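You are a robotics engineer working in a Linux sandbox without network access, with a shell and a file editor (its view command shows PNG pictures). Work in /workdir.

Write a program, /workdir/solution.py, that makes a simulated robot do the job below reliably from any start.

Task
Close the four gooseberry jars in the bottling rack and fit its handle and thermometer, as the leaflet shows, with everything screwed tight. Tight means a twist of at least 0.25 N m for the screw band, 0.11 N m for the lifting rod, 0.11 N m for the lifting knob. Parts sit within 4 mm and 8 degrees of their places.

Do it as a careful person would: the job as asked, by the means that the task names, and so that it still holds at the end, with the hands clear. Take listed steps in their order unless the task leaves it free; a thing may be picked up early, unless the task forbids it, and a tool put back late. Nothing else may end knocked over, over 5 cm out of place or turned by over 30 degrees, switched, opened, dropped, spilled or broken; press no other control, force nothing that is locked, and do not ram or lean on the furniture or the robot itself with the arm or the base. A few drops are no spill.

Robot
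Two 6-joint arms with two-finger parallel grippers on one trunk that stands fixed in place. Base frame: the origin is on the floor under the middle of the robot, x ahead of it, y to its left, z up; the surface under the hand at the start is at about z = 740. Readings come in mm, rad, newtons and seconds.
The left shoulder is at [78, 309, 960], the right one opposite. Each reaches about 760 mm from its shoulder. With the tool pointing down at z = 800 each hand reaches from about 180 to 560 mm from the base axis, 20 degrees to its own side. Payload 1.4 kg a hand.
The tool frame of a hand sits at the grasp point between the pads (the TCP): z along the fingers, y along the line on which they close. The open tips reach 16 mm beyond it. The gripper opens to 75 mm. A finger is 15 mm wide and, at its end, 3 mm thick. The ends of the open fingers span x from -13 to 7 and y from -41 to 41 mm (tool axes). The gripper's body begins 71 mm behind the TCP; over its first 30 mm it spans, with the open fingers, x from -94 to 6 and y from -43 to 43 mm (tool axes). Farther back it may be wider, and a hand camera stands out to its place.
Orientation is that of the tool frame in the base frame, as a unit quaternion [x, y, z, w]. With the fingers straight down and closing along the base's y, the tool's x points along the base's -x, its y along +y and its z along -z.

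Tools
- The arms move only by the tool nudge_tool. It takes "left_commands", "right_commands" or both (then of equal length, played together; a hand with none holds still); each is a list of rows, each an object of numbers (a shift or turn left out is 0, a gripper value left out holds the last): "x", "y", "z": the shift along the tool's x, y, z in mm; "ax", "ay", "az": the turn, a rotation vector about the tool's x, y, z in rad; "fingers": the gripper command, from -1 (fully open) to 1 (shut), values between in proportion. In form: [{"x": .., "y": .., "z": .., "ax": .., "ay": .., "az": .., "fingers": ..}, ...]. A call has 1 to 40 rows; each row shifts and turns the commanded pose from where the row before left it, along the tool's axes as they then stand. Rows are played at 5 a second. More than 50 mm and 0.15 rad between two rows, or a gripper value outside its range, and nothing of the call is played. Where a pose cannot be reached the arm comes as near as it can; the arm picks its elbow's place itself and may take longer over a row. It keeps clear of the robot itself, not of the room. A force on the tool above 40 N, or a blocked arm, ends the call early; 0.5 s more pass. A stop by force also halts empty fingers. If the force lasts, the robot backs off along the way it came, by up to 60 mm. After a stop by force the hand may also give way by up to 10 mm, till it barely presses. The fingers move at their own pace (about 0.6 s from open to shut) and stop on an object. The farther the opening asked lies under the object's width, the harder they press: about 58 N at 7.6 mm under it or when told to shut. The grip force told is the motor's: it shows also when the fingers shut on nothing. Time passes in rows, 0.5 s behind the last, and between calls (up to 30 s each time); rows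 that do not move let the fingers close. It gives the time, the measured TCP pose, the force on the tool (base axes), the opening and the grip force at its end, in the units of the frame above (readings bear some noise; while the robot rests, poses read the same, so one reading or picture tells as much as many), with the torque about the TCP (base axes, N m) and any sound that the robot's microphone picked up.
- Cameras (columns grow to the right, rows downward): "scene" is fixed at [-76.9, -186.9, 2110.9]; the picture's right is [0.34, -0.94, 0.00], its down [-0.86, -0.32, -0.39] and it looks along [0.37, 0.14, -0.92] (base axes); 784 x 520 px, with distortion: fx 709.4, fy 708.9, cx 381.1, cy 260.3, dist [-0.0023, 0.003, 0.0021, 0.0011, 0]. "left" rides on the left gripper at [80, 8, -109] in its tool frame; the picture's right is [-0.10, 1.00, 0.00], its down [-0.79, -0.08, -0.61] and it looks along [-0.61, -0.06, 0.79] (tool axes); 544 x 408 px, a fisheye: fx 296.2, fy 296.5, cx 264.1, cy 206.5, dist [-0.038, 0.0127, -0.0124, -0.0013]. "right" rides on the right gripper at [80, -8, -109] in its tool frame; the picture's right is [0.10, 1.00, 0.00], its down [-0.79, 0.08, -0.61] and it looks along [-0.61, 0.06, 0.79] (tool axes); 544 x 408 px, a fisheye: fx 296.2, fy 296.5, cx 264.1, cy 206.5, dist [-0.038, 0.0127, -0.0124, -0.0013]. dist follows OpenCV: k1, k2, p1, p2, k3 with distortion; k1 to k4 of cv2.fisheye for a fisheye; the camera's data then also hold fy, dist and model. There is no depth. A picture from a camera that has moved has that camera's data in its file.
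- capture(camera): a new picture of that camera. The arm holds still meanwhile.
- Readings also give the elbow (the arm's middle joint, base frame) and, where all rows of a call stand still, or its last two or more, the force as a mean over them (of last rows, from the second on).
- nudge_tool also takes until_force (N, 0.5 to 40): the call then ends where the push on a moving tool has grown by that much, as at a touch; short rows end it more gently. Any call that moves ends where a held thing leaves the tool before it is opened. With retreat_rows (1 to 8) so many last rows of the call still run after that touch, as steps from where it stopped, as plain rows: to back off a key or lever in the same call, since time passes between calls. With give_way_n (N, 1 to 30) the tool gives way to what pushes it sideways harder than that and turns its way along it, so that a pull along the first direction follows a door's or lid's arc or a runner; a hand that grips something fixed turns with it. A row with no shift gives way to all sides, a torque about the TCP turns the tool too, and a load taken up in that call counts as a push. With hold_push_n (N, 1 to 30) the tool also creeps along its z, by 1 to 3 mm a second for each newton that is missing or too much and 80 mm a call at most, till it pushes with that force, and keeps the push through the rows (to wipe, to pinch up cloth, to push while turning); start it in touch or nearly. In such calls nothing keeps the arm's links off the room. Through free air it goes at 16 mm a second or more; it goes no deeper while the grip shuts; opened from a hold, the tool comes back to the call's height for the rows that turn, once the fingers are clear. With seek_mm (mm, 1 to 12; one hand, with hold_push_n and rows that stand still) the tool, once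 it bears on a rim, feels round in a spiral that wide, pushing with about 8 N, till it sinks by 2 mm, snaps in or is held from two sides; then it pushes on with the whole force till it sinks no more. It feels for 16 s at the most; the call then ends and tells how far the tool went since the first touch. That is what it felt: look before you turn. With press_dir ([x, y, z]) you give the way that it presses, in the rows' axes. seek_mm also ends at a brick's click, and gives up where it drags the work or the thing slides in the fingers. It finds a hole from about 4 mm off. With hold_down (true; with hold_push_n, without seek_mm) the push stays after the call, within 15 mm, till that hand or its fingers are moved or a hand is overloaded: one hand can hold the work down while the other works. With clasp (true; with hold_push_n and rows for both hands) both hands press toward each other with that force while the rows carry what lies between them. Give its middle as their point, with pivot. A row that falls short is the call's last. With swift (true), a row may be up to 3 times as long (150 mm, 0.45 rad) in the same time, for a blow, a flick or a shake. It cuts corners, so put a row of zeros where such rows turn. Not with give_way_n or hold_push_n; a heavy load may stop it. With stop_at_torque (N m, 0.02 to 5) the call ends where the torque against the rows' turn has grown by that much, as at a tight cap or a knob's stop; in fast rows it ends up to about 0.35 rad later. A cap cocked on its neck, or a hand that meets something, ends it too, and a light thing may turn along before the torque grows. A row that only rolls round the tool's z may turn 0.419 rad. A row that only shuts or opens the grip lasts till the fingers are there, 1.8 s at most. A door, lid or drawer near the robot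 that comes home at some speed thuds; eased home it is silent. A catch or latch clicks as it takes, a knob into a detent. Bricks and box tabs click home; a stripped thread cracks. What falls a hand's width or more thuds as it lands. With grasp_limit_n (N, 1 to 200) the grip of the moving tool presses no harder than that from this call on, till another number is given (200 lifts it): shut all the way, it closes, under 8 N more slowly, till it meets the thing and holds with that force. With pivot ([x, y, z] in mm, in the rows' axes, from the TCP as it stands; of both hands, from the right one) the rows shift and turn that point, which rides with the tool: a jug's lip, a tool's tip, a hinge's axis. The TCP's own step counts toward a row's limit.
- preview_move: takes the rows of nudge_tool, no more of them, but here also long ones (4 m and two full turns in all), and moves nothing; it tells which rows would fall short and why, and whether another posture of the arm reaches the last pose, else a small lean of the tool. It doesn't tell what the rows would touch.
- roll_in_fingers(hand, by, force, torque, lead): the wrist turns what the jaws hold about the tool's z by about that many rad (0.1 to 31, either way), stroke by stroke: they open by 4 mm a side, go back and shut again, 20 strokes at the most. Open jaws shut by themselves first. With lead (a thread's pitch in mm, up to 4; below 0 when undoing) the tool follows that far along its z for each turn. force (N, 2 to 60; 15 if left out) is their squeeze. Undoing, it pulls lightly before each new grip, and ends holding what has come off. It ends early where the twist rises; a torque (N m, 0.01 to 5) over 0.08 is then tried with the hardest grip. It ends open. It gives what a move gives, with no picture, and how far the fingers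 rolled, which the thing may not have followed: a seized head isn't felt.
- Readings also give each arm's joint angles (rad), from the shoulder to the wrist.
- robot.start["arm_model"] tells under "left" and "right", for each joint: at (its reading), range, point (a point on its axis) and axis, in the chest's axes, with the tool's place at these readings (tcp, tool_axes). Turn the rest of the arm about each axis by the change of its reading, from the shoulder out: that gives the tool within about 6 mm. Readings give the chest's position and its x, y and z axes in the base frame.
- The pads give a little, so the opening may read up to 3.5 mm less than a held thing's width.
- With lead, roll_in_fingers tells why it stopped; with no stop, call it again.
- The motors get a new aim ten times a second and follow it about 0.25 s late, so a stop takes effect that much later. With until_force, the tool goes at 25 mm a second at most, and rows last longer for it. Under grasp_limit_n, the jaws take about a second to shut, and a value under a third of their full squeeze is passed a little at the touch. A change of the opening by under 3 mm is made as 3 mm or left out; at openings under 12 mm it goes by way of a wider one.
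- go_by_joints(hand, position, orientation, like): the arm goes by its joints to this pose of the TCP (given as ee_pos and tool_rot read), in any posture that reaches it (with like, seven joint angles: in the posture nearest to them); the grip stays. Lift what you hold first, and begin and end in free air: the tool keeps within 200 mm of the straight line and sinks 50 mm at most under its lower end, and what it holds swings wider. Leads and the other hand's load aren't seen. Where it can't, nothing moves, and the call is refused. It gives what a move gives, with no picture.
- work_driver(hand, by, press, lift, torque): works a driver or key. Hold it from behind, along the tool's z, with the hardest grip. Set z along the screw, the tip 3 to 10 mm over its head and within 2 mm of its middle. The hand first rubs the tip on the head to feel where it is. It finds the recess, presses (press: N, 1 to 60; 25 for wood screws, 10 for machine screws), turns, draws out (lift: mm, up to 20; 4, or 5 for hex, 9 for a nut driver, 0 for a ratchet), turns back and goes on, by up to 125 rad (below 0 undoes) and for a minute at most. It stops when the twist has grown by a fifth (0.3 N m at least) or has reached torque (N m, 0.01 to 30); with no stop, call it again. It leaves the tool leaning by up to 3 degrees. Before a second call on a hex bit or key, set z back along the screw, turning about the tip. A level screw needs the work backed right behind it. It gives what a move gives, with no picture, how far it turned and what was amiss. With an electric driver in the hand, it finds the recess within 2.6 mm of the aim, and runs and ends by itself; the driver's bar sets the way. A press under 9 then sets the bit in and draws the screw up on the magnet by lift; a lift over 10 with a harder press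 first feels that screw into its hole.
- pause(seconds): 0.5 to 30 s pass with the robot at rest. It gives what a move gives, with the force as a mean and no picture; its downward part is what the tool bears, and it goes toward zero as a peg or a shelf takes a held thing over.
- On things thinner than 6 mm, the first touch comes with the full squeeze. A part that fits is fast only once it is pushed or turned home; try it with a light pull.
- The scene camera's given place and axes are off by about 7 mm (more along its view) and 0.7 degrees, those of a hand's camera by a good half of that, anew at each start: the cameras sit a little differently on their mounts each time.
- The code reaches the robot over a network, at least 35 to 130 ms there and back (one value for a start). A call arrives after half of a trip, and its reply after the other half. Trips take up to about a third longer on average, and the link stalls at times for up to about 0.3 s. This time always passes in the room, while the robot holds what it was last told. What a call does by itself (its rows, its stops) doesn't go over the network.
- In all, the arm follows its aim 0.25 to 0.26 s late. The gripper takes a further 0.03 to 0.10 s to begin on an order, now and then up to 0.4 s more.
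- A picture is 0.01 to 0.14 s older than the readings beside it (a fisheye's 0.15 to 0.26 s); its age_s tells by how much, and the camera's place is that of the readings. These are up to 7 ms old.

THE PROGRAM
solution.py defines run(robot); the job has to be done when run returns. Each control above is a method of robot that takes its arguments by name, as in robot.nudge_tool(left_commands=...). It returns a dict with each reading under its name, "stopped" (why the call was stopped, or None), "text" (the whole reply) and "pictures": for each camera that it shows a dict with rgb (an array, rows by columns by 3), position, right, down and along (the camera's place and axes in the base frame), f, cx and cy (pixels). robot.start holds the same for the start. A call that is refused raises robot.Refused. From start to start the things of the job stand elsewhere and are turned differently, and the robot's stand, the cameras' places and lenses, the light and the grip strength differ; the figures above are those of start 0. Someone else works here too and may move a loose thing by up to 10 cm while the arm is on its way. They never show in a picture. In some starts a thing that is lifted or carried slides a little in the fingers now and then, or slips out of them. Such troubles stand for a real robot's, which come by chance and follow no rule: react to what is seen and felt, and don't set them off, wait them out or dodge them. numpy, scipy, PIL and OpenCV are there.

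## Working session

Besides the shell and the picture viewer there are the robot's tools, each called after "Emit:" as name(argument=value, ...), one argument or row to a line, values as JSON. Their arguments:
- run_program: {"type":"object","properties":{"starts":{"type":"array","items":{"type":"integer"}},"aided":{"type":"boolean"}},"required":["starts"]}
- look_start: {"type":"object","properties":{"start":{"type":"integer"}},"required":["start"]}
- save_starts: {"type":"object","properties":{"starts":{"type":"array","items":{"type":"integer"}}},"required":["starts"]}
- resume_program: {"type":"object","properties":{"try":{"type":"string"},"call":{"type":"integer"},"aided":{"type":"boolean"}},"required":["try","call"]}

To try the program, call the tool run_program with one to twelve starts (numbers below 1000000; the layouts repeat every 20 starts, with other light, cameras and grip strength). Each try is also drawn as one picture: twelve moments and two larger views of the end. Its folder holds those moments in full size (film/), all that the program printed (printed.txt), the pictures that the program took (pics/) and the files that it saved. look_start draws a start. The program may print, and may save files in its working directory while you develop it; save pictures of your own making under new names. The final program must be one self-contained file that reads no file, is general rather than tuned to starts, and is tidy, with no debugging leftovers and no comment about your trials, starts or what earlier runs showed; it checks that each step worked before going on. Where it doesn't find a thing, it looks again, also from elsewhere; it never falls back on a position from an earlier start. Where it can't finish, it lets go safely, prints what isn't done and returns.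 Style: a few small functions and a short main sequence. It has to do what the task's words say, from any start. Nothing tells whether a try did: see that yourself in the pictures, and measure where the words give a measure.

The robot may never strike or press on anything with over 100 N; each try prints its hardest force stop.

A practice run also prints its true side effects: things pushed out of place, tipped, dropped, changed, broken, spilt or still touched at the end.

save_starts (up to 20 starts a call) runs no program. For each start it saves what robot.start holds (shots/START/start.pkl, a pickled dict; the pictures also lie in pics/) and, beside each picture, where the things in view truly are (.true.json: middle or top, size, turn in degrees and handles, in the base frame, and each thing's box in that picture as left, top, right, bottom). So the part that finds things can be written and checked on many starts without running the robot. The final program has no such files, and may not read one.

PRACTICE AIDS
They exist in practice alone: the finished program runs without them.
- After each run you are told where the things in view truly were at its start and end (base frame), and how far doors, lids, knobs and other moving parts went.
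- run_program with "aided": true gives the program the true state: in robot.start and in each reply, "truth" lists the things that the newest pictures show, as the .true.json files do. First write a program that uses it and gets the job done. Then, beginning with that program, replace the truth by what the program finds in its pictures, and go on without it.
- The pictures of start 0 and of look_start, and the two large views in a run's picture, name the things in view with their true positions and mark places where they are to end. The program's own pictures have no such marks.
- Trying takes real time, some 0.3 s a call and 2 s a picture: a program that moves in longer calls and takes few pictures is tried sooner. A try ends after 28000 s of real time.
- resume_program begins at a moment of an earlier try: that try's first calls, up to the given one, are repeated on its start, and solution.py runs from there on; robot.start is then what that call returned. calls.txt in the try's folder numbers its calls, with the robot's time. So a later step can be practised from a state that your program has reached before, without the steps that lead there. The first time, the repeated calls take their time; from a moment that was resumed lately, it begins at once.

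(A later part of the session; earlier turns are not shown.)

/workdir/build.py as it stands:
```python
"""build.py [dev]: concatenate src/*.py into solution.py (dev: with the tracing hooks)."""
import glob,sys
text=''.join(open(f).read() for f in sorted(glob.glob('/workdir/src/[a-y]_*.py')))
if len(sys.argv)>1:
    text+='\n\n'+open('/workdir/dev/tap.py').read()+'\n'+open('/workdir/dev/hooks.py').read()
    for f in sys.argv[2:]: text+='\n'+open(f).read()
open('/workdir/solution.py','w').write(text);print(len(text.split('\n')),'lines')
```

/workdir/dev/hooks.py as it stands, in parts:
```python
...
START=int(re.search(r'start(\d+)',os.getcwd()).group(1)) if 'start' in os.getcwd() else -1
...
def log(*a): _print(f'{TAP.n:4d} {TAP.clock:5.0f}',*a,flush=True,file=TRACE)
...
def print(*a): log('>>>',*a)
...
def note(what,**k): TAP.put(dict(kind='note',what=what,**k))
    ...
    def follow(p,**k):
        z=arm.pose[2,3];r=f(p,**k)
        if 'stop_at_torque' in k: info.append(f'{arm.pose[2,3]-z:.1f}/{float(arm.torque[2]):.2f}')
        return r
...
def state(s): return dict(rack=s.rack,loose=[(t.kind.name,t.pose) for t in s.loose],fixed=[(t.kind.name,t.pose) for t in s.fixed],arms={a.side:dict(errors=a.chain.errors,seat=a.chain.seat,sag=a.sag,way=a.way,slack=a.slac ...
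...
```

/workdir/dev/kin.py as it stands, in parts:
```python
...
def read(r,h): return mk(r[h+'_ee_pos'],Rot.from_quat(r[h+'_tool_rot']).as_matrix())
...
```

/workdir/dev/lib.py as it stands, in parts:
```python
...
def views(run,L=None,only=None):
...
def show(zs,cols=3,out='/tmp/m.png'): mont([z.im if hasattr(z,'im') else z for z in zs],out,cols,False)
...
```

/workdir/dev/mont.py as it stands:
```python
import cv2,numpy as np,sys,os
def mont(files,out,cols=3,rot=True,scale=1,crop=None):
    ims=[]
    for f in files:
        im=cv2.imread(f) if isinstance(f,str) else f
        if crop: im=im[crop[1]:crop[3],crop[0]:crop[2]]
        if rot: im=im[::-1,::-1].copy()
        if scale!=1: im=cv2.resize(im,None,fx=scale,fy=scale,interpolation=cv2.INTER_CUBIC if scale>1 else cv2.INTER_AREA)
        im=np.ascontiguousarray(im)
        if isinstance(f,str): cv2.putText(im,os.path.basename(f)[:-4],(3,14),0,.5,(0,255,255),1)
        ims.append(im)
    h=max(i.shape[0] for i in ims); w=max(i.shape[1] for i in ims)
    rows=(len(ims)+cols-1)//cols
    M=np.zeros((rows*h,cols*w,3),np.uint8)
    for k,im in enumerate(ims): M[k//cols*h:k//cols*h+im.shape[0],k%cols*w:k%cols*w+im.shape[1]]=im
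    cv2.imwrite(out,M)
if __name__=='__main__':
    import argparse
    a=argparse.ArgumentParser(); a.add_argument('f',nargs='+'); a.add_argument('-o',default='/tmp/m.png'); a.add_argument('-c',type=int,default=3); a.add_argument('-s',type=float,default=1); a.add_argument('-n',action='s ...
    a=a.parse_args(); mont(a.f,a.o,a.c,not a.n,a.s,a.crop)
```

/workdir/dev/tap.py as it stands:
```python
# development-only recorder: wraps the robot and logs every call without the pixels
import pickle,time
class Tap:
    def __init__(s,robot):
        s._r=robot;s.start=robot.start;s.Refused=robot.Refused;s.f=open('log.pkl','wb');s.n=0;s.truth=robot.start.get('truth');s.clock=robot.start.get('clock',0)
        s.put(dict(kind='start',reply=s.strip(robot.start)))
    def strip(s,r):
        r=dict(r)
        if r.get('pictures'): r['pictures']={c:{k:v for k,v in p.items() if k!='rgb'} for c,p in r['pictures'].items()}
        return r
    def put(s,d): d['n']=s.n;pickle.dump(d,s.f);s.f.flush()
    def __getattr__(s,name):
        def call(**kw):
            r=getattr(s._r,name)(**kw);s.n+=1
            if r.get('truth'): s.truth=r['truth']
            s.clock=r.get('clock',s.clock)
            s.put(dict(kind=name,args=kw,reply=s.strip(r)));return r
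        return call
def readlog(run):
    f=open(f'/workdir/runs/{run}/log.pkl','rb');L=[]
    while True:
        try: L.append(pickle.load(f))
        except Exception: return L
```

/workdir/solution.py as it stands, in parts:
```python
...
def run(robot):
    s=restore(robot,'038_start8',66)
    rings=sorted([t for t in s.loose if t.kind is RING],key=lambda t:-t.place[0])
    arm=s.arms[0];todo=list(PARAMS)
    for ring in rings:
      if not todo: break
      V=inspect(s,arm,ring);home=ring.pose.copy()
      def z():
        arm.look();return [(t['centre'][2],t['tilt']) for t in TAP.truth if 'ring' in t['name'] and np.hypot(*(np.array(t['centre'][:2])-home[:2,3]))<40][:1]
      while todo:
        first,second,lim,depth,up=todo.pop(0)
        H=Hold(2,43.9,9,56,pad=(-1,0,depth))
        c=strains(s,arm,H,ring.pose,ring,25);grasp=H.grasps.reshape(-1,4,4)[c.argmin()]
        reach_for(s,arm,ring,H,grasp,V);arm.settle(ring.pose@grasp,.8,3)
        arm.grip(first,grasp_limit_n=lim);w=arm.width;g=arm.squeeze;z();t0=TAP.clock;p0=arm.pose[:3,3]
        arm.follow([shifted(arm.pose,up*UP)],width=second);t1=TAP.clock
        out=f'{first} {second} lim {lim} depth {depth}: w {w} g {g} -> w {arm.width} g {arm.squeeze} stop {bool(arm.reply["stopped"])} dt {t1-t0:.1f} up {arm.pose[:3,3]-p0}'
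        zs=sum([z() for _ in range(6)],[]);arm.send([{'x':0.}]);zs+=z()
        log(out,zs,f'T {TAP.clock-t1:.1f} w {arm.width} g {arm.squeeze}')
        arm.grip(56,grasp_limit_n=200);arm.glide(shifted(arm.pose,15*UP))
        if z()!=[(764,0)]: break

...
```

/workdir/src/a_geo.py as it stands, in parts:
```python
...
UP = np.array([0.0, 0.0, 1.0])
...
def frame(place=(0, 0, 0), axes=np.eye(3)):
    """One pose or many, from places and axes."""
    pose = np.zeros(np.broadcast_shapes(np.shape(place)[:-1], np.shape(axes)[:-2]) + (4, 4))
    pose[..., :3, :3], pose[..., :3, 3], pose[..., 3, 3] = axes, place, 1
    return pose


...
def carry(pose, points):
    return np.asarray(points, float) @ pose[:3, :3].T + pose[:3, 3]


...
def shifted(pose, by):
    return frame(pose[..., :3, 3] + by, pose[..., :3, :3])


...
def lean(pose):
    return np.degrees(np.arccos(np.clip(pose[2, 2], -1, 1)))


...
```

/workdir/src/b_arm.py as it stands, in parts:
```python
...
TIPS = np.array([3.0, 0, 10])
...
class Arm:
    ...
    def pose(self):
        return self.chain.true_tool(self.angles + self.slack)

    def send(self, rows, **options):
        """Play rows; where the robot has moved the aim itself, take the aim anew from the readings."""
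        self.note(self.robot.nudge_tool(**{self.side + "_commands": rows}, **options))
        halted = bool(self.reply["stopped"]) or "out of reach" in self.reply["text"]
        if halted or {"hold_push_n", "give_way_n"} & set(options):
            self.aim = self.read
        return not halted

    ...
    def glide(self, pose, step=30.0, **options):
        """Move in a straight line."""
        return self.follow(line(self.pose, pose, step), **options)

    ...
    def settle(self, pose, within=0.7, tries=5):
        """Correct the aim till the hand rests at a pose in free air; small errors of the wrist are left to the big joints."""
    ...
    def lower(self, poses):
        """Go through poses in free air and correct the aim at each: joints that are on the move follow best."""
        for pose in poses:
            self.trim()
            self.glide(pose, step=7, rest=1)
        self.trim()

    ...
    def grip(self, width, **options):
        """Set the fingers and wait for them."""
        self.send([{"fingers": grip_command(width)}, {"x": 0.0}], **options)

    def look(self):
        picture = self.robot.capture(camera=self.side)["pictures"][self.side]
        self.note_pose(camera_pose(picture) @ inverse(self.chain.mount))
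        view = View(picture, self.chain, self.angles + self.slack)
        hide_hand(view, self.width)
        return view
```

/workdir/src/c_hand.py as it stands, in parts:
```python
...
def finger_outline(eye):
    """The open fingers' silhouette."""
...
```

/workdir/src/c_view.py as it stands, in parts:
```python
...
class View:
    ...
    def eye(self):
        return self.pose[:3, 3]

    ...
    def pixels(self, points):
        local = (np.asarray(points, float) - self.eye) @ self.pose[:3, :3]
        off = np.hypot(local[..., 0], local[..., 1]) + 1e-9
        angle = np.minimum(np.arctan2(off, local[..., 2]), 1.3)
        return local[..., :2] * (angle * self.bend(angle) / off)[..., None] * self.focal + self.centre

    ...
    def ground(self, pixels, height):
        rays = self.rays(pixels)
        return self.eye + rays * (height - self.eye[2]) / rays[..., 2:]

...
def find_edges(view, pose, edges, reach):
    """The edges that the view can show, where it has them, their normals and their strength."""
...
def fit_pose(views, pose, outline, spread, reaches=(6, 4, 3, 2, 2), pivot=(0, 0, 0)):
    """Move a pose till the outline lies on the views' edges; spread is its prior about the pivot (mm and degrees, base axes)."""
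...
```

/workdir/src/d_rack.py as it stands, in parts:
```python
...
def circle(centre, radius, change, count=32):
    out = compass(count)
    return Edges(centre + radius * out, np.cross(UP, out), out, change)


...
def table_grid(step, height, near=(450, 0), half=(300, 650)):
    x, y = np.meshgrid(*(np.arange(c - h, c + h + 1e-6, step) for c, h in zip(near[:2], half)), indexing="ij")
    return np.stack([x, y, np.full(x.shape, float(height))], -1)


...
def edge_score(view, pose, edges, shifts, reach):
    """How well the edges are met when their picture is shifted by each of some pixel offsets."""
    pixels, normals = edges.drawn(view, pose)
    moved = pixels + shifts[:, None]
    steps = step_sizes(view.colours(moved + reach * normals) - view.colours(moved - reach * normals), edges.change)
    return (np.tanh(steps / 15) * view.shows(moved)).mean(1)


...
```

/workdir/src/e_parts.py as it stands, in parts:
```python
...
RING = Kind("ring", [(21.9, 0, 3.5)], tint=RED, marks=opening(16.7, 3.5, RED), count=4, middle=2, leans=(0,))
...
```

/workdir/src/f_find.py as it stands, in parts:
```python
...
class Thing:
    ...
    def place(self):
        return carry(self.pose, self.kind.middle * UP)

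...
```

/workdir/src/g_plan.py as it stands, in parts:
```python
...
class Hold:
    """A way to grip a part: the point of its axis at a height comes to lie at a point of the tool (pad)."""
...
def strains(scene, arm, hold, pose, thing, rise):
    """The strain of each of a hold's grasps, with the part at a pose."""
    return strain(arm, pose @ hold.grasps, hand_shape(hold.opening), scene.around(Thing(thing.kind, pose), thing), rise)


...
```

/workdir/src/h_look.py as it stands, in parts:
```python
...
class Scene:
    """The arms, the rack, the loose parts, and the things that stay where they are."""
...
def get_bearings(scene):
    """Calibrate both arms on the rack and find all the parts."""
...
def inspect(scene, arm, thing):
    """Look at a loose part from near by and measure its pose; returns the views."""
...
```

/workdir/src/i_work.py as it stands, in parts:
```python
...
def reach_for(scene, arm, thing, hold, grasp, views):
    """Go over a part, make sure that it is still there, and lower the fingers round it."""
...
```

View /tmp/m.png

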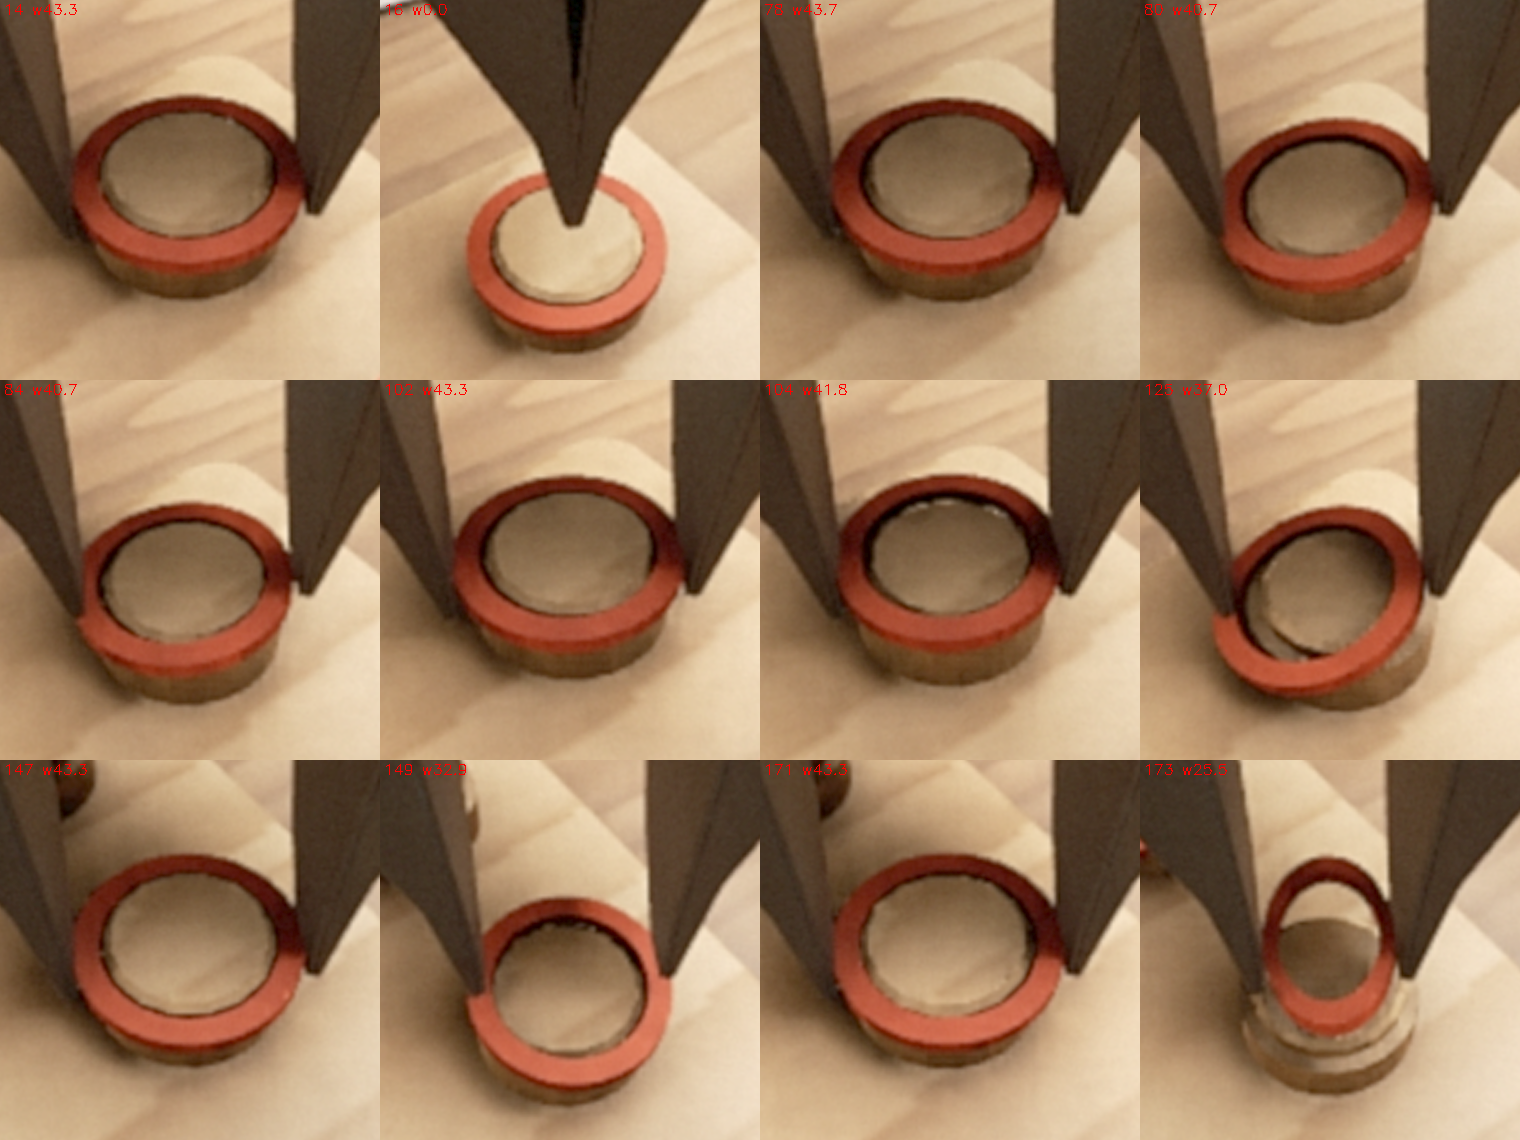

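```bash
cd /workdir; cat > /tmp/ringexp.py <<'E'
def run(robot):
    global TAP
    TAP=Tap(robot);s=Scene(TAP);get_bearings(s);note('state',part='x',**state(s))
    rings=sorted([t for t in s.loose if t.kind is RING],key=lambda t:abs(t.place[0]-430))
    arm=s.arms[0];todo=list(PARAMS[START])
    for ring in rings:
      if not todo: break
      V=inspect(s,arm,ring);home=ring.pose.copy()
      def z():
        arm.look();return [(int(t['centre'][2]),t['tilt']) for t in TAP.truth if 'ring' in t['name'] and np.hypot(*(np.array(t['centre'][:2])-home[:2,3]))<40][:1]
      while todo:
        first,second,lim,depth,up=todo.pop(0)
        H=Hold(2,43.9,9,56,pad=(-1,0,depth))
        c=strains(s,arm,H,ring.pose,ring,25);grasp=H.grasps.reshape(-1,4,4)[c.argmin()]
        reach_for(s,arm,ring,H,grasp,V);arm.settle(ring.pose@grasp,.8,3)
        arm.grip(first,grasp_limit_n=lim);w=arm.width;g=arm.squeeze;t0=TAP.clock;p0=arm.pose
        arm.follow([shifted(arm.pose,up*UP)],width=second);t1=TAP.clock
        out=f'{first} {second} lim {lim} depth {depth} pitch {180-lean(grasp):.0f}: w {w} g {g} -> w {arm.width} g {arm.squeeze} stop {int(bool(arm.reply["stopped"]))} dt {t1-t0:.1f} up {arm.pose[:3,3]-p0[:3,3]}'
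        zs=sum([z() for _ in range(3)],[]);arm.send([{'x':0.}]*8);zs+=z()
        log(out,zs,f'w {arm.width} g {arm.squeeze}')
        if zs[-1][0]>772:
            arm.lower(shifted(p0,np.outer([20,12,7],UP)))
        arm.grip(56,grasp_limit_n=200);arm.glide(shifted(arm.pose,20*UP))
        if z()!=[(764,0)]: break
E
cat > /tmp/cfg.py <<'E'
PARAMS={24:[(25,None,200,d,u) for d,u in [(11,20),(8,20),(11,40),(8,40)]*2],
 33:[(w,None,200,9,30) for w in [25,20,15,30]*2],
 29:[(42.5,w,200,8,25) for w in [25,20]]+[(25,None,l,9,30) for l in [200,30,15]*2],
 38:[(w,None,200,6,25) for w in [22,28,18,25]*2]}
E
python build.py dev /tmp/ringexp.py /tmp/cfg.py
```

```text
1806 lines
```

Emit:
run_program(
  starts=[24,33,29,38],
  aided=true,
)

```text
start 24: the program ran to its end; ended at 309 s after 236 calls; force stops 0; side effects: none; picture: runs/041_start24/film.png
truly, at the start (base frame, mm): bottling rack middle [410.0, 50.0, 765.0], turned -90.0 degrees; gooseberry jar middle [439.0, -321.0, 776.0], turned -50.0 degrees; rubber ring middle [285.0, 235.0, 764.0], turned -90.0 degrees; glass lid middle [255.0, 94.0, 751.0], turned 39.0 degrees; gooseberry jar middle [616.0, -123.0, 776.0], turned -180.0 degrees; rubber ring middle [360.0, 235.0, 764.0], turned -90.0 degrees; glass lid middle [360.0, 310.0, 761.0], turned -90.0 degrees; gooseberry jar middle [316.0, -339.0, 776.0], turned -113.0 degrees; rubber ring middle [435.0, 235.0, 764.0], turned -90.0 degrees; glass lid middle [435.0, 310.0, 761.0], turned -90.0 degrees; gooseberry jar middle [552.0, 40.0, 776.0], turned -106.0 degrees; rubber ring middle [510.0, 235.0, 764.0], turned -90.0 degrees; glass lid middle [546.0, 456.0, 751.0], turned 119.0 degrees; bottling thermometer middle [510.0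, 385.0, 821.0], turned -90.0 degrees; screw band middle [263.0, -27.0, 750.0], turned -57.0 degrees; screw band middle [355.0, -251.0, 760.0], turned -83.0 degrees
truly, at the end (base frame, mm): bottling rack middle [410.0, 50.0, 765.0], turned -90.0 degrees; gooseberry jar middle [439.0, -321.0, 776.0], turned -50.0 degrees; rubber ring middle [287.0, 236.0, 764.0], turned -90.0 degrees; glass lid middle [255.0, 94.0, 751.0], turned 39.0 degrees; gooseberry jar middle [616.0, -123.0, 776.0], turned -180.0 degrees; rubber ring middle [356.0, 229.0, 763.0], turned -45.0 degrees; glass lid middle [361.0, 311.0, 761.0], turned -89.0 degrees; gooseberry jar middle [316.0, -339.0, 776.0], turned -113.0 degrees; rubber ring middle [437.0, 227.0, 763.0], turned -90.0 degrees; glass lid middle [436.0, 310.0, 761.0], turned -90.0 degrees; gooseberry jar middle [552.0, 40.0, 776.0], turned -106.0 degrees; rubber ring middle [512.0, 235.0, 764.0], turned -89.0 degrees; glass lid middle [546.0, 456.0, 751.0], turned 119.0 degrees; bottling thermometer middle [511.0, 386.0, 821.0], turned -92.0 degrees; screw band middle [263.0, -27.0, 750.0], turned -57.0 degrees; screw band middle [355.0, -251.0, 760.0], turned -83.0 degrees

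start 33: the program crashed; ended at 86 s after 50 calls; force stops 0; side effects: none; picture: runs/041_start33/film.png
truly, at the start (base frame, mm): bottling rack middle [458.0, -62.0, 765.0], turned -90.0 degrees; gooseberry jar middle [375.0, -257.0, 786.0], turned -99.0 degrees; rubber ring middle [335.0, 135.0, 764.0], turned -90.0 degrees; glass lid middle [281.0, 301.0, 752.0], turned -100.0 degrees; gooseberry jar middle [584.0, -226.0, 786.0], turned -9.0 degrees; rubber ring middle [410.0, 135.0, 764.0], turned -90.0 degrees; glass lid middle [410.0, 210.0, 761.0], turned -90.0 degrees; gooseberry jar middle [604.0, -128.0, 776.0], turned 164.0 degrees; rubber ring middle [485.0, 135.0, 764.0], turned -90.0 degrees; glass lid middle [485.0, 210.0, 761.0], turned -90.0 degrees; gooseberry jar middle [299.0, -162.0, 776.0], turned 87.0 degrees; rubber ring middle [560.0, 135.0, 764.0], turned -90.0 degrees; glass lid middle [500.0, 377.0, 751.0], turned -165.0 degrees; bottling thermometer middle [560.0, 285.0, 821.0], turned -90.0 degrees; screw band middle [386.0, -421.0, 750.0], turned 176.0 degrees; screw band middle [410.0, -333.0, 760.0], turned -90.0 degrees
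truly, at the end (base frame, mm): bottling rack middle [458.0, -62.0, 765.0], turned -90.0 degrees; gooseberry jar middle [375.0, -257.0, 786.0], turned -99.0 degrees; rubber ring middle [335.0, 135.0, 764.0], turned -90.0 degrees; glass lid middle [281.0, 301.0, 752.0], turned -100.0 degrees; gooseberry jar middle [584.0, -226.0, 786.0], turned -9.0 degrees; rubber ring middle [410.0, 135.0, 764.0], turned -90.0 degrees; glass lid middle [410.0, 210.0, 761.0], turned -90.0 degrees; gooseberry jar middle [604.0, -128.0, 776.0], turned 164.0 degrees; rubber ring middle [485.0, 135.0, 764.0], turned -90.0 degrees; glass lid middle [485.0, 210.0, 761.0], turned -90.0 degrees; gooseberry jar middle [299.0, -162.0, 776.0], turned 87.0 degrees; rubber ring middle [560.0, 135.0, 764.0], turned -90.0 degrees; glass lid middle [500.0, 377.0, 751.0], turned -165.0 degrees; bottling thermometer middle [560.0, 285.0, 821.0], turned -90.0 degrees; screw band middle [386.0, -421.0, 750.0], turned 176.0 degrees; screw band middle [410.0, -333.0, 760.0], turned -90.0 degrees
Traceback (most recent call last):
  File "solution.py", line 1779, in run
    TAP=Tap(robot);s=Scene(TAP);get_bearings(s);note('state',part='x',**state(s))
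                                ~~~~~~~~~~~~^^^
  File "solution.py", line 1668, in <lambda>
    name=f.__name__.rstrip('_');orig=globals()[name];globals()[name]=lambda *a,**k:f(orig,*a,**k)
                                                                                   ~^^^^^^^^^^^^^
  File "solution.py", line 1691, in get_bearings_
    o(s);log('rack',s.rack[:2,3],round(heading(s.rack),1),'cpu',round(time.process_time()),' '.join(f'{t.kind.name[:3]}({t.place[0]:.0f},{t.place[1]:.0f},{lean(t.pose):.0f})' for t in s.loose))
    ~^^^
  File "solution.py", line 1214, in get_bearings
    scene.rack = learn_arm(arm, seen, sightings)
                 ~~~~~~~~~^^^^^^^^^^^^^^^^^^^^^^
  File "solution.py", line 750, in learn_arm
    seat_camera(arm.chain, views)
    ~~~~~~~~~~~^^^^^^^^^^^^^^^^^^
  File "solution.py", line 408, in seat_camera
    raise Trouble("a camera does not see its fingers")
<run_path>.Trouble: a camera does not see its fingers

start 29: the program ran to its end; ended at 317 s after 239 calls; force stops 0; side effects: none; picture: runs/041_start29/film.png
truly, at the start (base frame, mm): bottling rack middle [440.0, 59.0, 765.0], turned -103.0 degrees; gooseberry jar middle [494.0, -106.0, 786.0], turned 134.0 degrees; rubber ring middle [335.0, 235.0, 764.0], turned -90.0 degrees; glass lid middle [313.0, 443.0, 755.0], turned -100.0 degrees; gooseberry jar middle [605.0, -59.0, 776.0], turned -102.0 degrees; rubber ring middle [410.0, 235.0, 764.0], turned -90.0 degrees; glass lid middle [410.0, 310.0, 761.0], turned -90.0 degrees; gooseberry jar middle [624.0, -149.0, 782.0], turned -136.0 degrees; rubber ring middle [485.0, 235.0, 764.0], turned -90.0 degrees; glass lid middle [485.0, 310.0, 761.0], turned -90.0 degrees; gooseberry jar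 middle [499.0, -314.0, 780.0], turned 121.0 degrees; rubber ring middle [560.0, 235.0, 764.0], turned -90.0 degrees; glass lid middle [544.0, 481.0, 751.0], turned 104.0 degrees; bottling thermometer middle [560.0, 385.0, 821.0], turned -90.0 degrees; screw band middle [315.0, -247.0, 760.0], turned 148.0 degrees; screw band middle [410.0, -233.0, 760.0], turned -90.0 degrees
truly, at the end (base frame, mm): bottling rack middle [440.0, 59.0, 765.0], turned -103.0 degrees; gooseberry jar middle [494.0, -106.0, 786.0], turned 134.0 degrees; rubber ring middle [345.0, 232.0, 763.0], turned -102.0 degrees; glass lid middle [311.0, 451.0, 751.0], turned -102.0 degrees; gooseberry jar middle [605.0, -59.0, 776.0], turned -102.0 degrees; rubber ring middle [406.0, 229.0, 763.0], turned -101.0 degrees; glass lid middle [411.0, 310.0, 761.0], turned -90.0 degrees; gooseberry jar middle [624.0, -149.0, 782.0], turned -136.0 degrees; rubber ring middle [508.0, 272.0, 752.0], turned -21.0 degrees; glass lid middle [486.0, 311.0, 761.0], turned -90.0 degrees; gooseberry jar middle [499.0, -314.0, 780.0], turned 121.0 degrees; rubber ring middle [562.0, 237.0, 764.0], turned -89.0 degrees; glass lid middle [544.0, 481.0, 751.0], turned 104.0 degrees; bottling thermometer middle [560.0, 386.0, 821.0], turned -90.0 degrees; screw band middle [315.0, -247.0, 760.0], turned 148.0 degrees; screw band middle [410.0, -233.0, 760.0], turned -90.0 degrees

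start 38: the program crashed; ended at 215 s after 110 calls; force stops 0; side effects: bottling board l is still touched; picture: runs/041_start38/film.png
truly, at the start (base frame, mm): bottling rack middle [467.0, -28.0, 765.0], turned -88.0 degrees; gooseberry jar middle [308.0, -170.0, 781.0], turned 126.0 degrees; rubber ring middle [335.0, 135.0, 764.0], turned -90.0 degrees; glass lid middle [329.0, 376.0, 751.0], turned 54.0 degrees; gooseberry jar middle [449.0, -213.0, 786.0], turned 1.0 degrees; rubber ring middle [410.0, 135.0, 764.0], turned -90.0 degrees; glass lid middle [410.0, 210.0, 761.0], turned -90.0 degrees; gooseberry jar middle [621.0, -414.0, 776.0], turned 101.0 degrees; rubber ring middle [485.0, 135.0, 764.0], turned -90.0 degrees; glass lid middle [485.0, 210.0, 761.0], turned -90.0 degrees; gooseberry jar middle [627.0, -257.0, 782.0], turned 138.0 degrees; rubber ring middle [560.0, 135.0, 764.0], turned -90.0 degrees; glass lid middle [604.0, 34.0, 751.0], turned -110.0 degrees; bottling thermometer middle [560.0, 285.0, 821.0], turned -90.0 degrees; screw band middle [299.0, -315.0, 760.0], turned -4.0 degrees; screw band middle [410.0, -342.0, 760.0], turned -89.0 degrees
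truly, at the end (base frame, mm): bottling rack middle [467.0, -28.0, 765.0], turned -88.0 degrees; gooseberry jar middle [308.0, -170.0, 781.0], turned 126.0 degrees; rubber ring middle [334.0, 134.0, 770.0], turned -90.0 degrees; glass lid middle [329.0, 376.0, 751.0], turned 54.0 degrees; gooseberry jar middle [449.0, -213.0, 786.0], turned 1.0 degrees; rubber ring middle [413.0, 131.0, 772.0], turned -80.0 degrees; glass lid middle [409.0, 209.0, 766.0], turned -90.0 degrees; gooseberry jar middle [621.0, -414.0, 776.0], turned 101.0 degrees; rubber ring middle [577.0, 25.0, 753.0], turned -17.0 degrees; glass lid middle [484.0, 209.0, 767.0], turned -90.0 degrees; gooseberry jar middle [627.0, -257.0, 782.0], turned 138.0 degrees; rubber ring middle [559.0, 133.0, 773.0], turned -90.0 degrees; glass lid middle [604.0, 34.0, 751.0], turned -110.0 degrees; bottling thermometer middle [559.0, 285.0, 826.0], turned -90.0 degrees; screw band middle [299.0, -315.0, 760.0], turned -4.0 degrees; screw band middle [410.0, -342.0, 760.0], turned -89.0 degrees
Traceback (most recent call last):
  File "solution.py", line 1797, in run
    if zs[-1][0]>772:
       ~~^^^^
IndexError: list index out of range
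```

```bash
cd /workdir; for s in 24 33 29 38; do echo == $s; grep "lim\|inspect" runs/041_start$s/trace.txt | cut -c11-250 | sed 's/inspect.*/new ring/'; done
```

```text
== 24
 new ring
 25 None lim 200 depth 11 pitch 0: w 43.1 g 60.1 -> w 25.0 g 0.0 stop 1 dt 1.4 up [ 0.6  0.7 19.4] [(788, 69), (788, 69), (788, 69), (788, 69)] w 25.0 g 0.0
 new ring
 25 None lim 200 depth 8 pitch 0: w 42.0 g 60.1 -> w 31.3 g 47.8 stop 0 dt 1.3 up [ 0.7 -0.8  9.4] [(772, 1), (772, 1), (772, 1), (772, 1)] w 31.3 g 47.2
 25 None lim 200 depth 11 pitch 0: w 42.7 g 60.1 -> w 25.3 g 0.0 stop 1 dt 0.8 up [-0.9 -0.6 40. ] [(763, 34), (763, 34), (763, 34), (764, 34)] w 25.3 g 0.1
 new ring
 25 None lim 200 depth 8 pitch 5: w 43.0 g 59.4 -> w 31.8 g 59.4 stop 0 dt 1.2 up [-2.8  2.3 24.2] [(785, 3), (785, 3), (785, 3), (785, 3)] w 31.8 g 58.8
 25 None lim 200 depth 11 pitch 0: w 43.0 g 59.8 -> w 25.1 g 1.9 stop 1 dt 1.0 up [-1.8  0.2 15.4] [(774, 1), (774, 1), (774, 1), (774, 1)] w 25.1 g 1.8
 25 None lim 200 depth 8 pitch 0: w 42.0 g 60.6 -> w 32.0 g 41.7 stop 0 dt 0.8 up [-1.  -0.7  9.8] [(770, 0), (770, 0), (770, 0), (770, 0)] w 31.9 g 59.4
 25 None lim 200 depth 11 pitch 0: w 42.0 g 60.2 -> w 24.9 g 0.1 stop 1 dt 0.7 up [-0.2 -0.1 35.4] [(769, 1), (768, 1), (768, 1), (764, 0)] w 24.9 g 0.1
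 25 None lim 200 depth 8 pitch 0: w 43.1 g 59.7 -> w 31.9 g 59.6 stop 0 dt 0.9 up [-2.7  0.1 24.3] [(784, 3), (784, 3), (784, 3), (784, 3)] w 31.8 g 59.2
== 33
== 29
 new ring
 42.5 25 lim 200 depth 8 pitch 0: w 43.0 g 0.1 -> w 37.3 g 51.9 stop 0 dt 0.8 up [-0.7  0.7 11.4] [(775, 4), (774, 2), (787, 23), (791, 54)] w 37.3 g 52.0
 new ring
 42.5 20 lim 200 depth 8 pitch 0: w 43.7 g 6.8 -> w 19.9 g 0.0 stop 1 dt 0.9 up [-0.4  0.  20.2] [(787, 66), (787, 66), (787, 66), (787, 66)] w 19.9 g 0.1
 new ring
 25 None lim 200 depth 9 pitch 0: w 42.0 g 52.4 -> w 31.3 g 32.9 stop 0 dt 0.8 up [-0.2  0.3 20.6] [(782, 3), (782, 3), (782, 3), (782, 3)] w 31.1 g 51.2
 25 None lim 30 depth 9 pitch 0: w 42.2 g 30.0 -> w 24.7 g 0.1 stop 1 dt 1.1 up [ 0.3  0.3 31. ] [(764, 0), (764, 0), (764, 0), (764, 0)] w 24.7 g 0.1
 25 None lim 15 depth 9 pitch 0: w 42.6 g 9.8 -> w 26.4 g 0.1 stop 1 dt 2.0 up [-0.3 -0.1 31.8] [(764, 0), (764, 0), (764, 0), (764, 0)] w 26.4 g 0.1
 25 None lim 200 depth 9 pitch 0: w 42.0 g 51.9 -> w 31.3 g 30.3 stop 0 dt 0.8 up [ 0.9 -0.9 23.1] [(785, 3), (785, 3), (785, 3), (785, 3)] w 31.1 g 50.9
 25 None lim 30 depth 9 pitch 0: w 42.2 g 30.7 -> w 26.5 g 0.0 stop 1 dt 0.8 up [-1.2  0.  29.9] [(765, 27), (764, 29), (764, 31), (763, 32)] w 25.4 g 0.0
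 new ring
 25 None lim 15 depth 9 pitch 10: w 43.3 g 10.0 -> w 26.4 g 0.0 stop 1 dt 1.6 up [-1.1  0.5 25.3] [(764, 0), (764, 0), (764, 0), (764, 0)] w 26.4 g 0.1
== 38
 new ring
 22 None lim 200 depth 6 pitch 0: w 43.3 g 56.9 -> w 38.4 g 57.1 stop 0 dt 0.9 up [-1.2 -0.2  8. ] [(771, 2), (771, 1), (771, 2), (770, 4)] w 38.3 g 57.3
 new ring
 28 None lim 200 depth 6 pitch 0: w 43.0 g 56.8 -> w 38.0 g 57.1 stop 0 dt 0.9 up [-1.5  0.1 10.9] [] w 38.0 g 56.5
```

```bash
cd /workdir; python - <<'E'
s=open('/tmp/ringexp.py').read()
s=s.replace("return [(int(t['centre'][2]),t['tilt']) for","return [(int(t['centre'][2]),t['tilt'],int(round(arm.pose[2,3]-t['centre'][2]))) for")
s=s.replace("if zs[-1][0]>772:","if zs and zs[-1][0]>772:").replace("if z()!=[(764,0)]: break","if [q[:2] for q in z()]!=[(764,0)]: break")
s=s.replace("w=arm.width;g=arm.squeeze;t0","w=arm.width;g=arm.squeeze;d0=arm.pose[2,3]-763.8;t0").replace("depth {depth} pitch","depth {depth} ({d0:.1f}) pitch").replace("range(3)],[])","range(2)],[])")
open('/tmp/ringexp.py','w').write(s)
E
cat > /tmp/cfg.py <<'E'
PARAMS={24:[(w,None,200,d,30) for w,d in [(34.5,8),(36.5,8)]*5],
 29:[(w,None,200,d,30) for w,d in [(34.5,7),(34.5,9)]*5],
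 38:[(w,None,200,d,30) for w,d in [(38.5,8),(40.5,7)]*5]}
E
python build.py dev /tmp/ringexp.py /tmp/cfg.py
```

```text
1805 lines
```

Emit:
run_program(
  starts=[24,29,38],
  aided=true,
)

```text
start 24: the program crashed; ended at 21 s after 17 calls; force stops 0; side effects: none; picture: runs/042_start24/film.png
truly, at the start (base frame, mm): bottling rack middle [410.0, 50.0, 765.0], turned -90.0 degrees; gooseberry jar middle [439.0, -321.0, 776.0], turned -50.0 degrees; rubber ring middle [285.0, 235.0, 764.0], turned -90.0 degrees; glass lid middle [255.0, 94.0, 751.0], turned 39.0 degrees; gooseberry jar middle [616.0, -123.0, 776.0], turned -180.0 degrees; rubber ring middle [360.0, 235.0, 764.0], turned -90.0 degrees; glass lid middle [360.0, 310.0, 761.0], turned -90.0 degrees; gooseberry jar middle [316.0, -339.0, 776.0], turned -113.0 degrees; rubber ring middle [435.0, 235.0, 764.0], turned -90.0 degrees; glass lid middle [435.0, 310.0, 761.0], turned -90.0 degrees; gooseberry jar middle [552.0, 40.0, 776.0], turned -106.0 degrees; rubber ring middle [510.0, 235.0, 764.0], turned -90.0 degrees; glass lid middle [546.0, 456.0, 751.0], turned 119.0 degrees; bottling thermometer middle [510.0, 385.0, 821.0], turned -90.0 degrees; screw band middle [263.0, -27.0, 750.0], turned -57.0 degrees; screw band middle [355.0, -251.0, 760.0], turned -83.0 degrees
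truly, at the end (base frame, mm): bottling rack middle [410.0, 50.0, 765.0], turned -90.0 degrees; gooseberry jar middle [439.0, -321.0, 776.0], turned -50.0 degrees; rubber ring middle [285.0, 235.0, 764.0], turned -90.0 degrees; glass lid middle [255.0, 94.0, 751.0], turned 39.0 degrees; gooseberry jar middle [616.0, -123.0, 776.0], turned -180.0 degrees; rubber ring middle [360.0, 235.0, 764.0], turned -90.0 degrees; glass lid middle [360.0, 310.0, 761.0], turned -90.0 degrees; gooseberry jar middle [316.0, -339.0, 776.0], turned -113.0 degrees; rubber ring middle [435.0, 235.0, 764.0], turned -90.0 degrees; glass lid middle [435.0, 310.0, 761.0], turned -90.0 degrees; gooseberry jar middle [552.0, 40.0, 776.0], turned -106.0 degrees; rubber ring middle [510.0, 235.0, 764.0], turned -90.0 degrees; bottling thermometer middle [510.0, 385.0, 821.0], turned -90.0 degrees; screw band middle [263.0, -27.0, 750.0], turned -57.0 degrees; screw band middle [355.0, -251.0, 760.0], turned -83.0 degrees; screw band middle [434.0, -241.0, 760.0], turned -83.0 degrees
Traceback (most recent call last):
  File "solution.py", line 1779, in run
    TAP=Tap(robot);s=Scene(TAP);get_bearings(s);note('state',part='x',**state(s))
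                                ~~~~~~~~~~~~^^^
  File "solution.py", line 1668, in <lambda>
    name=f.__name__.rstrip('_');orig=globals()[name];globals()[name]=lambda *a,**k:f(orig,*a,**k)
                                                                                   ~^^^^^^^^^^^^^
  File "solution.py", line 1691, in get_bearings_
    o(s);log('rack',s.rack[:2,3],round(heading(s.rack),1),'cpu',round(time.process_time()),' '.join(f'{t.kind.name[:3]}({t.place[0]:.0f},{t.place[1]:.0f},{lean(t.pose):.0f})' for t in s.loose))
    ~^^^
  File "solution.py", line 1214, in get_bearings
    scene.rack = learn_arm(arm, seen, sightings)
                 ~~~~~~~~~^^^^^^^^^^^^^^^^^^^^^^
  File "solution.py", line 750, in learn_arm
    seat_camera(arm.chain, views)
    ~~~~~~~~~~~^^^^^^^^^^^^^^^^^^
  File "solution.py", line 408, in seat_camera
    raise Trouble("a camera does not see its fingers")
<run_path>.Trouble: a camera does not see its fingers

start 29: the program ran to its end; ended at 313 s after 246 calls; force stops 0; side effects: none; picture: runs/042_start29/film.png
truly, at the start (base frame, mm): bottling rack middle [440.0, 59.0, 765.0], turned -103.0 degrees; gooseberry jar middle [494.0, -106.0, 786.0], turned 134.0 degrees; rubber ring middle [335.0, 235.0, 764.0], turned -90.0 degrees; glass lid middle [313.0, 443.0, 755.0], turned -100.0 degrees; gooseberry jar middle [605.0, -59.0, 776.0], turned -102.0 degrees; rubber ring middle [410.0, 235.0, 764.0], turned -90.0 degrees; glass lid middle [410.0, 310.0, 761.0], turned -90.0 degrees; gooseberry jar middle [624.0, -149.0, 782.0], turned -136.0 degrees; rubber ring middle [485.0, 235.0, 764.0], turned -90.0 degrees; glass lid middle [485.0, 310.0, 761.0], turned -90.0 degrees; gooseberry jar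 middle [499.0, -314.0, 780.0], turned 121.0 degrees; rubber ring middle [560.0, 235.0, 764.0], turned -90.0 degrees; glass lid middle [544.0, 481.0, 751.0], turned 104.0 degrees; bottling thermometer middle [560.0, 385.0, 821.0], turned -90.0 degrees; screw band middle [315.0, -247.0, 760.0], turned 148.0 degrees; screw band middle [410.0, -233.0, 760.0], turned -90.0 degrees
truly, at the end (base frame, mm): bottling rack middle [440.0, 59.0, 765.0], turned -103.0 degrees; gooseberry jar middle [494.0, -106.0, 786.0], turned 134.0 degrees; rubber ring middle [336.0, 237.0, 764.0], turned -88.0 degrees; glass lid middle [312.0, 445.0, 755.0], turned -105.0 degrees; gooseberry jar middle [605.0, -59.0, 776.0], turned -102.0 degrees; rubber ring middle [403.0, 240.0, 765.0], turned -102.0 degrees; glass lid middle [410.0, 312.0, 761.0], turned -90.0 degrees; gooseberry jar middle [624.0, -149.0, 782.0], turned -136.0 degrees; rubber ring middle [476.0, 238.0, 764.0], turned -83.0 degrees; glass lid middle [485.0, 312.0, 761.0], turned -90.0 degrees; gooseberry jar middle [499.0, -314.0, 780.0], turned 121.0 degrees; rubber ring middle [560.0, 238.0, 764.0], turned -90.0 degrees; glass lid middle [544.0, 481.0, 751.0], turned 104.0 degrees; bottling thermometer middle [560.0, 387.0, 821.0], turned -90.0 degrees; screw band middle [315.0, -247.0, 760.0], turned 148.0 degrees; screw band middle [410.0, -233.0, 760.0], turned -90.0 degrees

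start 38: the program ran to its end; ended at 343 s after 258 calls; force stops 0; side effects: none; picture: runs/042_start38/film.png
truly, at the start (base frame, mm): bottling rack middle [467.0, -28.0, 765.0], turned -88.0 degrees; gooseberry jar middle [308.0, -170.0, 781.0], turned 126.0 degrees; rubber ring middle [335.0, 135.0, 764.0], turned -90.0 degrees; glass lid middle [329.0, 376.0, 751.0], turned 54.0 degrees; gooseberry jar middle [449.0, -213.0, 786.0], turned 1.0 degrees; rubber ring middle [410.0, 135.0, 764.0], turned -90.0 degrees; glass lid middle [410.0, 210.0, 761.0], turned -90.0 degrees; gooseberry jar middle [621.0, -414.0, 776.0], turned 101.0 degrees; rubber ring middle [485.0, 135.0, 764.0], turned -90.0 degrees; glass lid middle [485.0, 210.0, 761.0], turned -90.0 degrees; gooseberry jar middle [627.0, -257.0, 782.0], turned 138.0 degrees; rubber ring middle [560.0, 135.0, 764.0], turned -90.0 degrees; glass lid middle [604.0, 34.0, 751.0], turned -110.0 degrees; bottling thermometer middle [560.0, 285.0, 821.0], turned -90.0 degrees; screw band middle [299.0, -315.0, 760.0], turned -4.0 degrees; screw band middle [410.0, -342.0, 760.0], turned -89.0 degrees
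truly, at the end (base frame, mm): bottling rack middle [467.0, -28.0, 765.0], turned -88.0 degrees; gooseberry jar middle [308.0, -170.0, 781.0], turned 126.0 degrees; rubber ring middle [335.0, 135.0, 764.0], turned -89.0 degrees; glass lid middle [329.0, 376.0, 751.0], turned 54.0 degrees; gooseberry jar middle [449.0, -213.0, 786.0], turned 1.0 degrees; rubber ring middle [380.0, 159.0, 758.0], turned -116.0 degrees; glass lid middle [410.0, 210.0, 761.0], turned -90.0 degrees; gooseberry jar middle [621.0, -414.0, 776.0], turned 101.0 degrees; rubber ring middle [473.0, 129.0, 763.0], turned 59.0 degrees; glass lid middle [485.0, 210.0, 761.0], turned -90.0 degrees; gooseberry jar middle [627.0, -257.0, 782.0], turned 138.0 degrees; rubber ring middle [560.0, 135.0, 764.0], turned -90.0 degrees; glass lid middle [604.0, 34.0, 751.0], turned -110.0 degrees; bottling thermometer middle [560.0, 285.0, 821.0], turned -90.0 degrees; screw band middle [299.0, -315.0, 760.0], turned -4.0 degrees; screw band middle [410.0, -342.0, 760.0], turned -89.0 degrees
```

```bash
cd /workdir; for s in 24 29 38; do echo == $s; grep "lim\|inspect" runs/042_start$s/trace.txt | cut -c11-250 | sed 's/inspect.*/new ring/; s/None lim 200//'; done
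```

```text
== 24
== 29
 new ring
 34.5  depth 7 (8.5) pitch 0: w 42.0 g 51.4 -> w 35.2 g 0.1 stop 1 dt 1.7 up [ 0.3  0.2 27.1] [(764, 0, 36), (764, 0, 36), (764, 0, 36)] w 35.2 g 0.2
 34.5  depth 9 (10.5) pitch 0: w 42.6 g 44.1 -> w 34.2 g 0.1 stop 1 dt 0.8 up [ 0.2 -1.  29.8] [(767, 13, 37), (767, 12, 37), (766, 16, 38)] w 34.2 g 0.1
 new ring
 34.5  depth 7 (8.2) pitch 0: w 43.2 g 42.3 -> w 35.0 g 0.0 stop 1 dt 1.3 up [ 0.2 -0.5 28.9] [(764, 0, 38), (764, 0, 38), (764, 0, 38)] w 35.0 g 0.0
 34.5  depth 9 (9.5) pitch 0: w 43.0 g 41.7 -> w 31.9 g 0.2 stop 1 dt 0.8 up [ 0.7  0.5 27.5] [(765, 5, 36), (764, 0, 37), (764, 0, 37)] w 34.8 g 0.0
 34.5  depth 7 (8.5) pitch 0: w 43.0 g 41.9 -> w 34.8 g 0.1 stop 1 dt 1.0 up [-0.6 -0.5 25.4] [(764, 0, 34), (764, 0, 34), (764, 0, 34)] w 34.8 g 0.1
 34.5  depth 9 (9.1) pitch 0: w 43.2 g 43.0 -> w 34.8 g 0.1 stop 1 dt 0.9 up [ 0.2 -1.  28.1] [(766, 8, 35), (766, 8, 35), (764, 0, 37)] w 34.8 g 0.1
 34.5  depth 7 (7.7) pitch 0: w 43.4 g 44.3 -> w 34.8 g 0.0 stop 1 dt 0.8 up [ 1.2 -0.1 29.2] [(766, 7, 35), (766, 6, 35), (764, 0, 37)] w 34.8 g 0.1
 34.5  depth 9 (8.9) pitch 0: w 43.4 g 44.6 -> w 34.8 g 0.0 stop 1 dt 0.8 up [-1.8  1.6 26.3] [(768, 8, 31), (767, 10, 32), (764, 0, 35)] w 34.8 g 0.1
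 34.5  depth 7 (6.7) pitch 0: w 43.4 g 44.1 -> w 38.1 g 30.2 stop 0 dt 1.3 up [-1.3  0.5 11.8] [(774, 3, 9), (773, 5, 10), (771, 8, 13)] w 32.5 g 0.9
 new ring
 34.5  depth 9 (9.6) pitch 0: w 42.0 g 51.5 -> w 32.2 g 0.5 stop 1 dt 0.8 up [ 0.6 -0.1 27.3] [(786, 0, 15), (786, 0, 15), (764, 0, 37)] w 35.4 g 0.0
== 38
 new ring
 38.5  depth 8 (8.4) pitch 0: w 43.4 g 45.9 -> w 38.5 g 0.1 stop 1 dt 0.8 up [-0.   0.2 31.4] [(768, 3, 36), (764, 0, 39), (764, 0, 40)] w 38.5 g 0.0
 40.5  depth 7 (7.0) pitch 0: w 43.4 g 27.4 -> w 38.6 g 0.5 stop 1 dt 0.9 up [-1.4  0.6 28.1] [(783, 0, 16), (768, 1, 30), (764, 0, 34)] w 41.6 g 0.1
 38.5  depth 8 (8.6) pitch 0: w 43.2 g 44.8 -> w 38.8 g 0.0 stop 1 dt 1.5 up [ 1.7 -0.7 28.2] [(764, 0, 36), (764, 0, 37), (764, 0, 37)] w 38.8 g 0.1
 40.5  depth 7 (7.0) pitch 0: w 43.3 g 27.3 -> w 38.6 g 0.2 stop 1 dt 0.8 up [-0.7 -0.2 28.1] [(784, 2, 15), (784, 2, 14), (764, 0, 35)] w 41.6 g 0.2
 38.5  depth 8 (8.3) pitch 0: w 43.0 g 43.9 -> w 38.3 g 0.0 stop 1 dt 1.4 up [ 0.1 -0.6 26.5] [(758, 17, 41), (758, 17, 41), (758, 17, 41)] w 38.3 g 0.1
 new ring
 40.5  depth 7 (8.6) pitch 0: w 43.2 g 21.8 -> w 39.4 g 0.0 stop 1 dt 0.9 up [-1.1 -0.4 28. ] [(777, 3, 24), (766, 7, 34), (764, 0, 37)] w 39.4 g 0.0
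 38.5  depth 8 (6.5) pitch 0: w 43.0 g 39.2 -> w 39.1 g 0.0 stop 1 dt 1.5 up [-1.3 -0.4 23.6] [(785, 131, 10), (785, 131, 10), (785, 131, 10)] w 39.1 g 0.0
 new ring
 40.5  depth 7 (9.6) pitch 0: w 43.4 g 27.7 -> w 38.8 g 0.2 stop 1 dt 0.8 up [-0.6  0.3 29.8] [(767, 9, 36), (766, 8, 37), (764, 0, 39)] w 41.6 g 0.1
 38.5  depth 8 (9.7) pitch 0: w 43.4 g 44.8 -> w 38.5 g 0.1 stop 1 dt 1.4 up [ 3.2 -1.9 29.8] [(764, 0, 39), (764, 0, 39), (764, 0, 40)] w 38.5 g 0.0
 40.5  depth 7 (8.1) pitch 0: w 43.4 g 26.7 -> w 38.8 g 0.2 stop 1 dt 0.8 up [ 0.7  0.8 28.3] [(786, 2, 14), (785, 2, 15), (764, 0, 36)] w 41.8 g 0.1
```

```bash
cd /workdir; cat > /tmp/a.py <<'E'
from lib import *
ims=[]
for run,side in(('042_start24','left'),('041_start24','left'),('041_start33','right'),('041_start33','left'),('038_start8','left'),('038_start8','right')):
    L=readlog(run);V=[v for v in views(run,L) if v.side==side][:8];ch=V[0].chain
    view=copy.copy(V[0]);view.rgb,view.pose,view.free=np.median([v.rgb for v in V],0),ch.mount,np.ones_like(view.free)
    shifts = table_grid(2, 0, (0, 0), (24, 24))[..., :2].reshape(-1, 2)
    shift = shifts[edge_score(view, np.eye(4), finger_outline(None), shifts, 2).argmax()]
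    start = frame(view.ground(view.pixels(TIPS) + shift, TIPS[2]) - TIPS)
    fit = fit_pose([view], start, finger_outline, [4, 4, 4, 0.3, 0.3, 0.3], (8, 6, 4, 3, 2, 2), pivot=view.eye)
    print(run,side,shift,fit.share,fit.pose[:3,3],[float(v.width) for v in V])
    im=cv2.resize(np.uint8(255*(view.rgb/255)**.6)[150:380,60:480,::-1],None,fx=1.8,fy=1.8,interpolation=cv2.INTER_CUBIC)
    e,px,n,w=find_edges(view,fit.pose,finger_outline(None),2);p0=view.pixels(carry(fit.pose,e.points));d=np.abs(((px-p0)*n).sum(1))
    for p,k,q in zip(p0,d,w): cv2.circle(im,tuple(np.round((p-[60,150]+.5)*1.8-.5).astype(int).tolist()),1,(0,255,0) if k<.8 and q>.3 else (0,0,255),-1)
    ims.append(im)
show(ims[:4],2)
E
dev/py /tmp/a.py | cut -c1-220
```

```text
042_start24 left [ 2. -2.] 0.4562169205058705 [1.64 0.45 0.24] [75.0, 75.0, 75.0, 75.0, 75.0, 75.0, 75.0, 75.0]
041_start24 left [  0. -10.] 0.7545454545454545 [ 5.62 -1.26 -5.92] [75.0, 75.0, 75.0, 75.0, 75.0, 75.0, 75.0, 75.0]
041_start33 right [ 6. -4.] 0.37998990290092705 [ 3.    1.23 -0.88] [74.9, 74.9, 74.9, 74.9, 74.9, 74.9, 74.9, 74.9]
041_start33 left [14. -8.] 0.7636363636363637 [  5.71   6.11 -10.13] [74.9, 74.9, 74.9, 74.9, 74.9, 74.9, 74.9, 74.9]
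038_start8 left [-4. -2.] 0.7627966967496005 [ 2.51 -0.1  -7.02] [75.1, 75.1, 75.1, 75.1, 75.1, 75.1, 75.1, 75.1]
038_start8 right [-8. -2.] 0.7728000987659801 [ 2.84 -2.97 -7.85] [75.1, 75.1, 75.1, 75.1, 75.1, 75.1, 75.1, 75.1]
```

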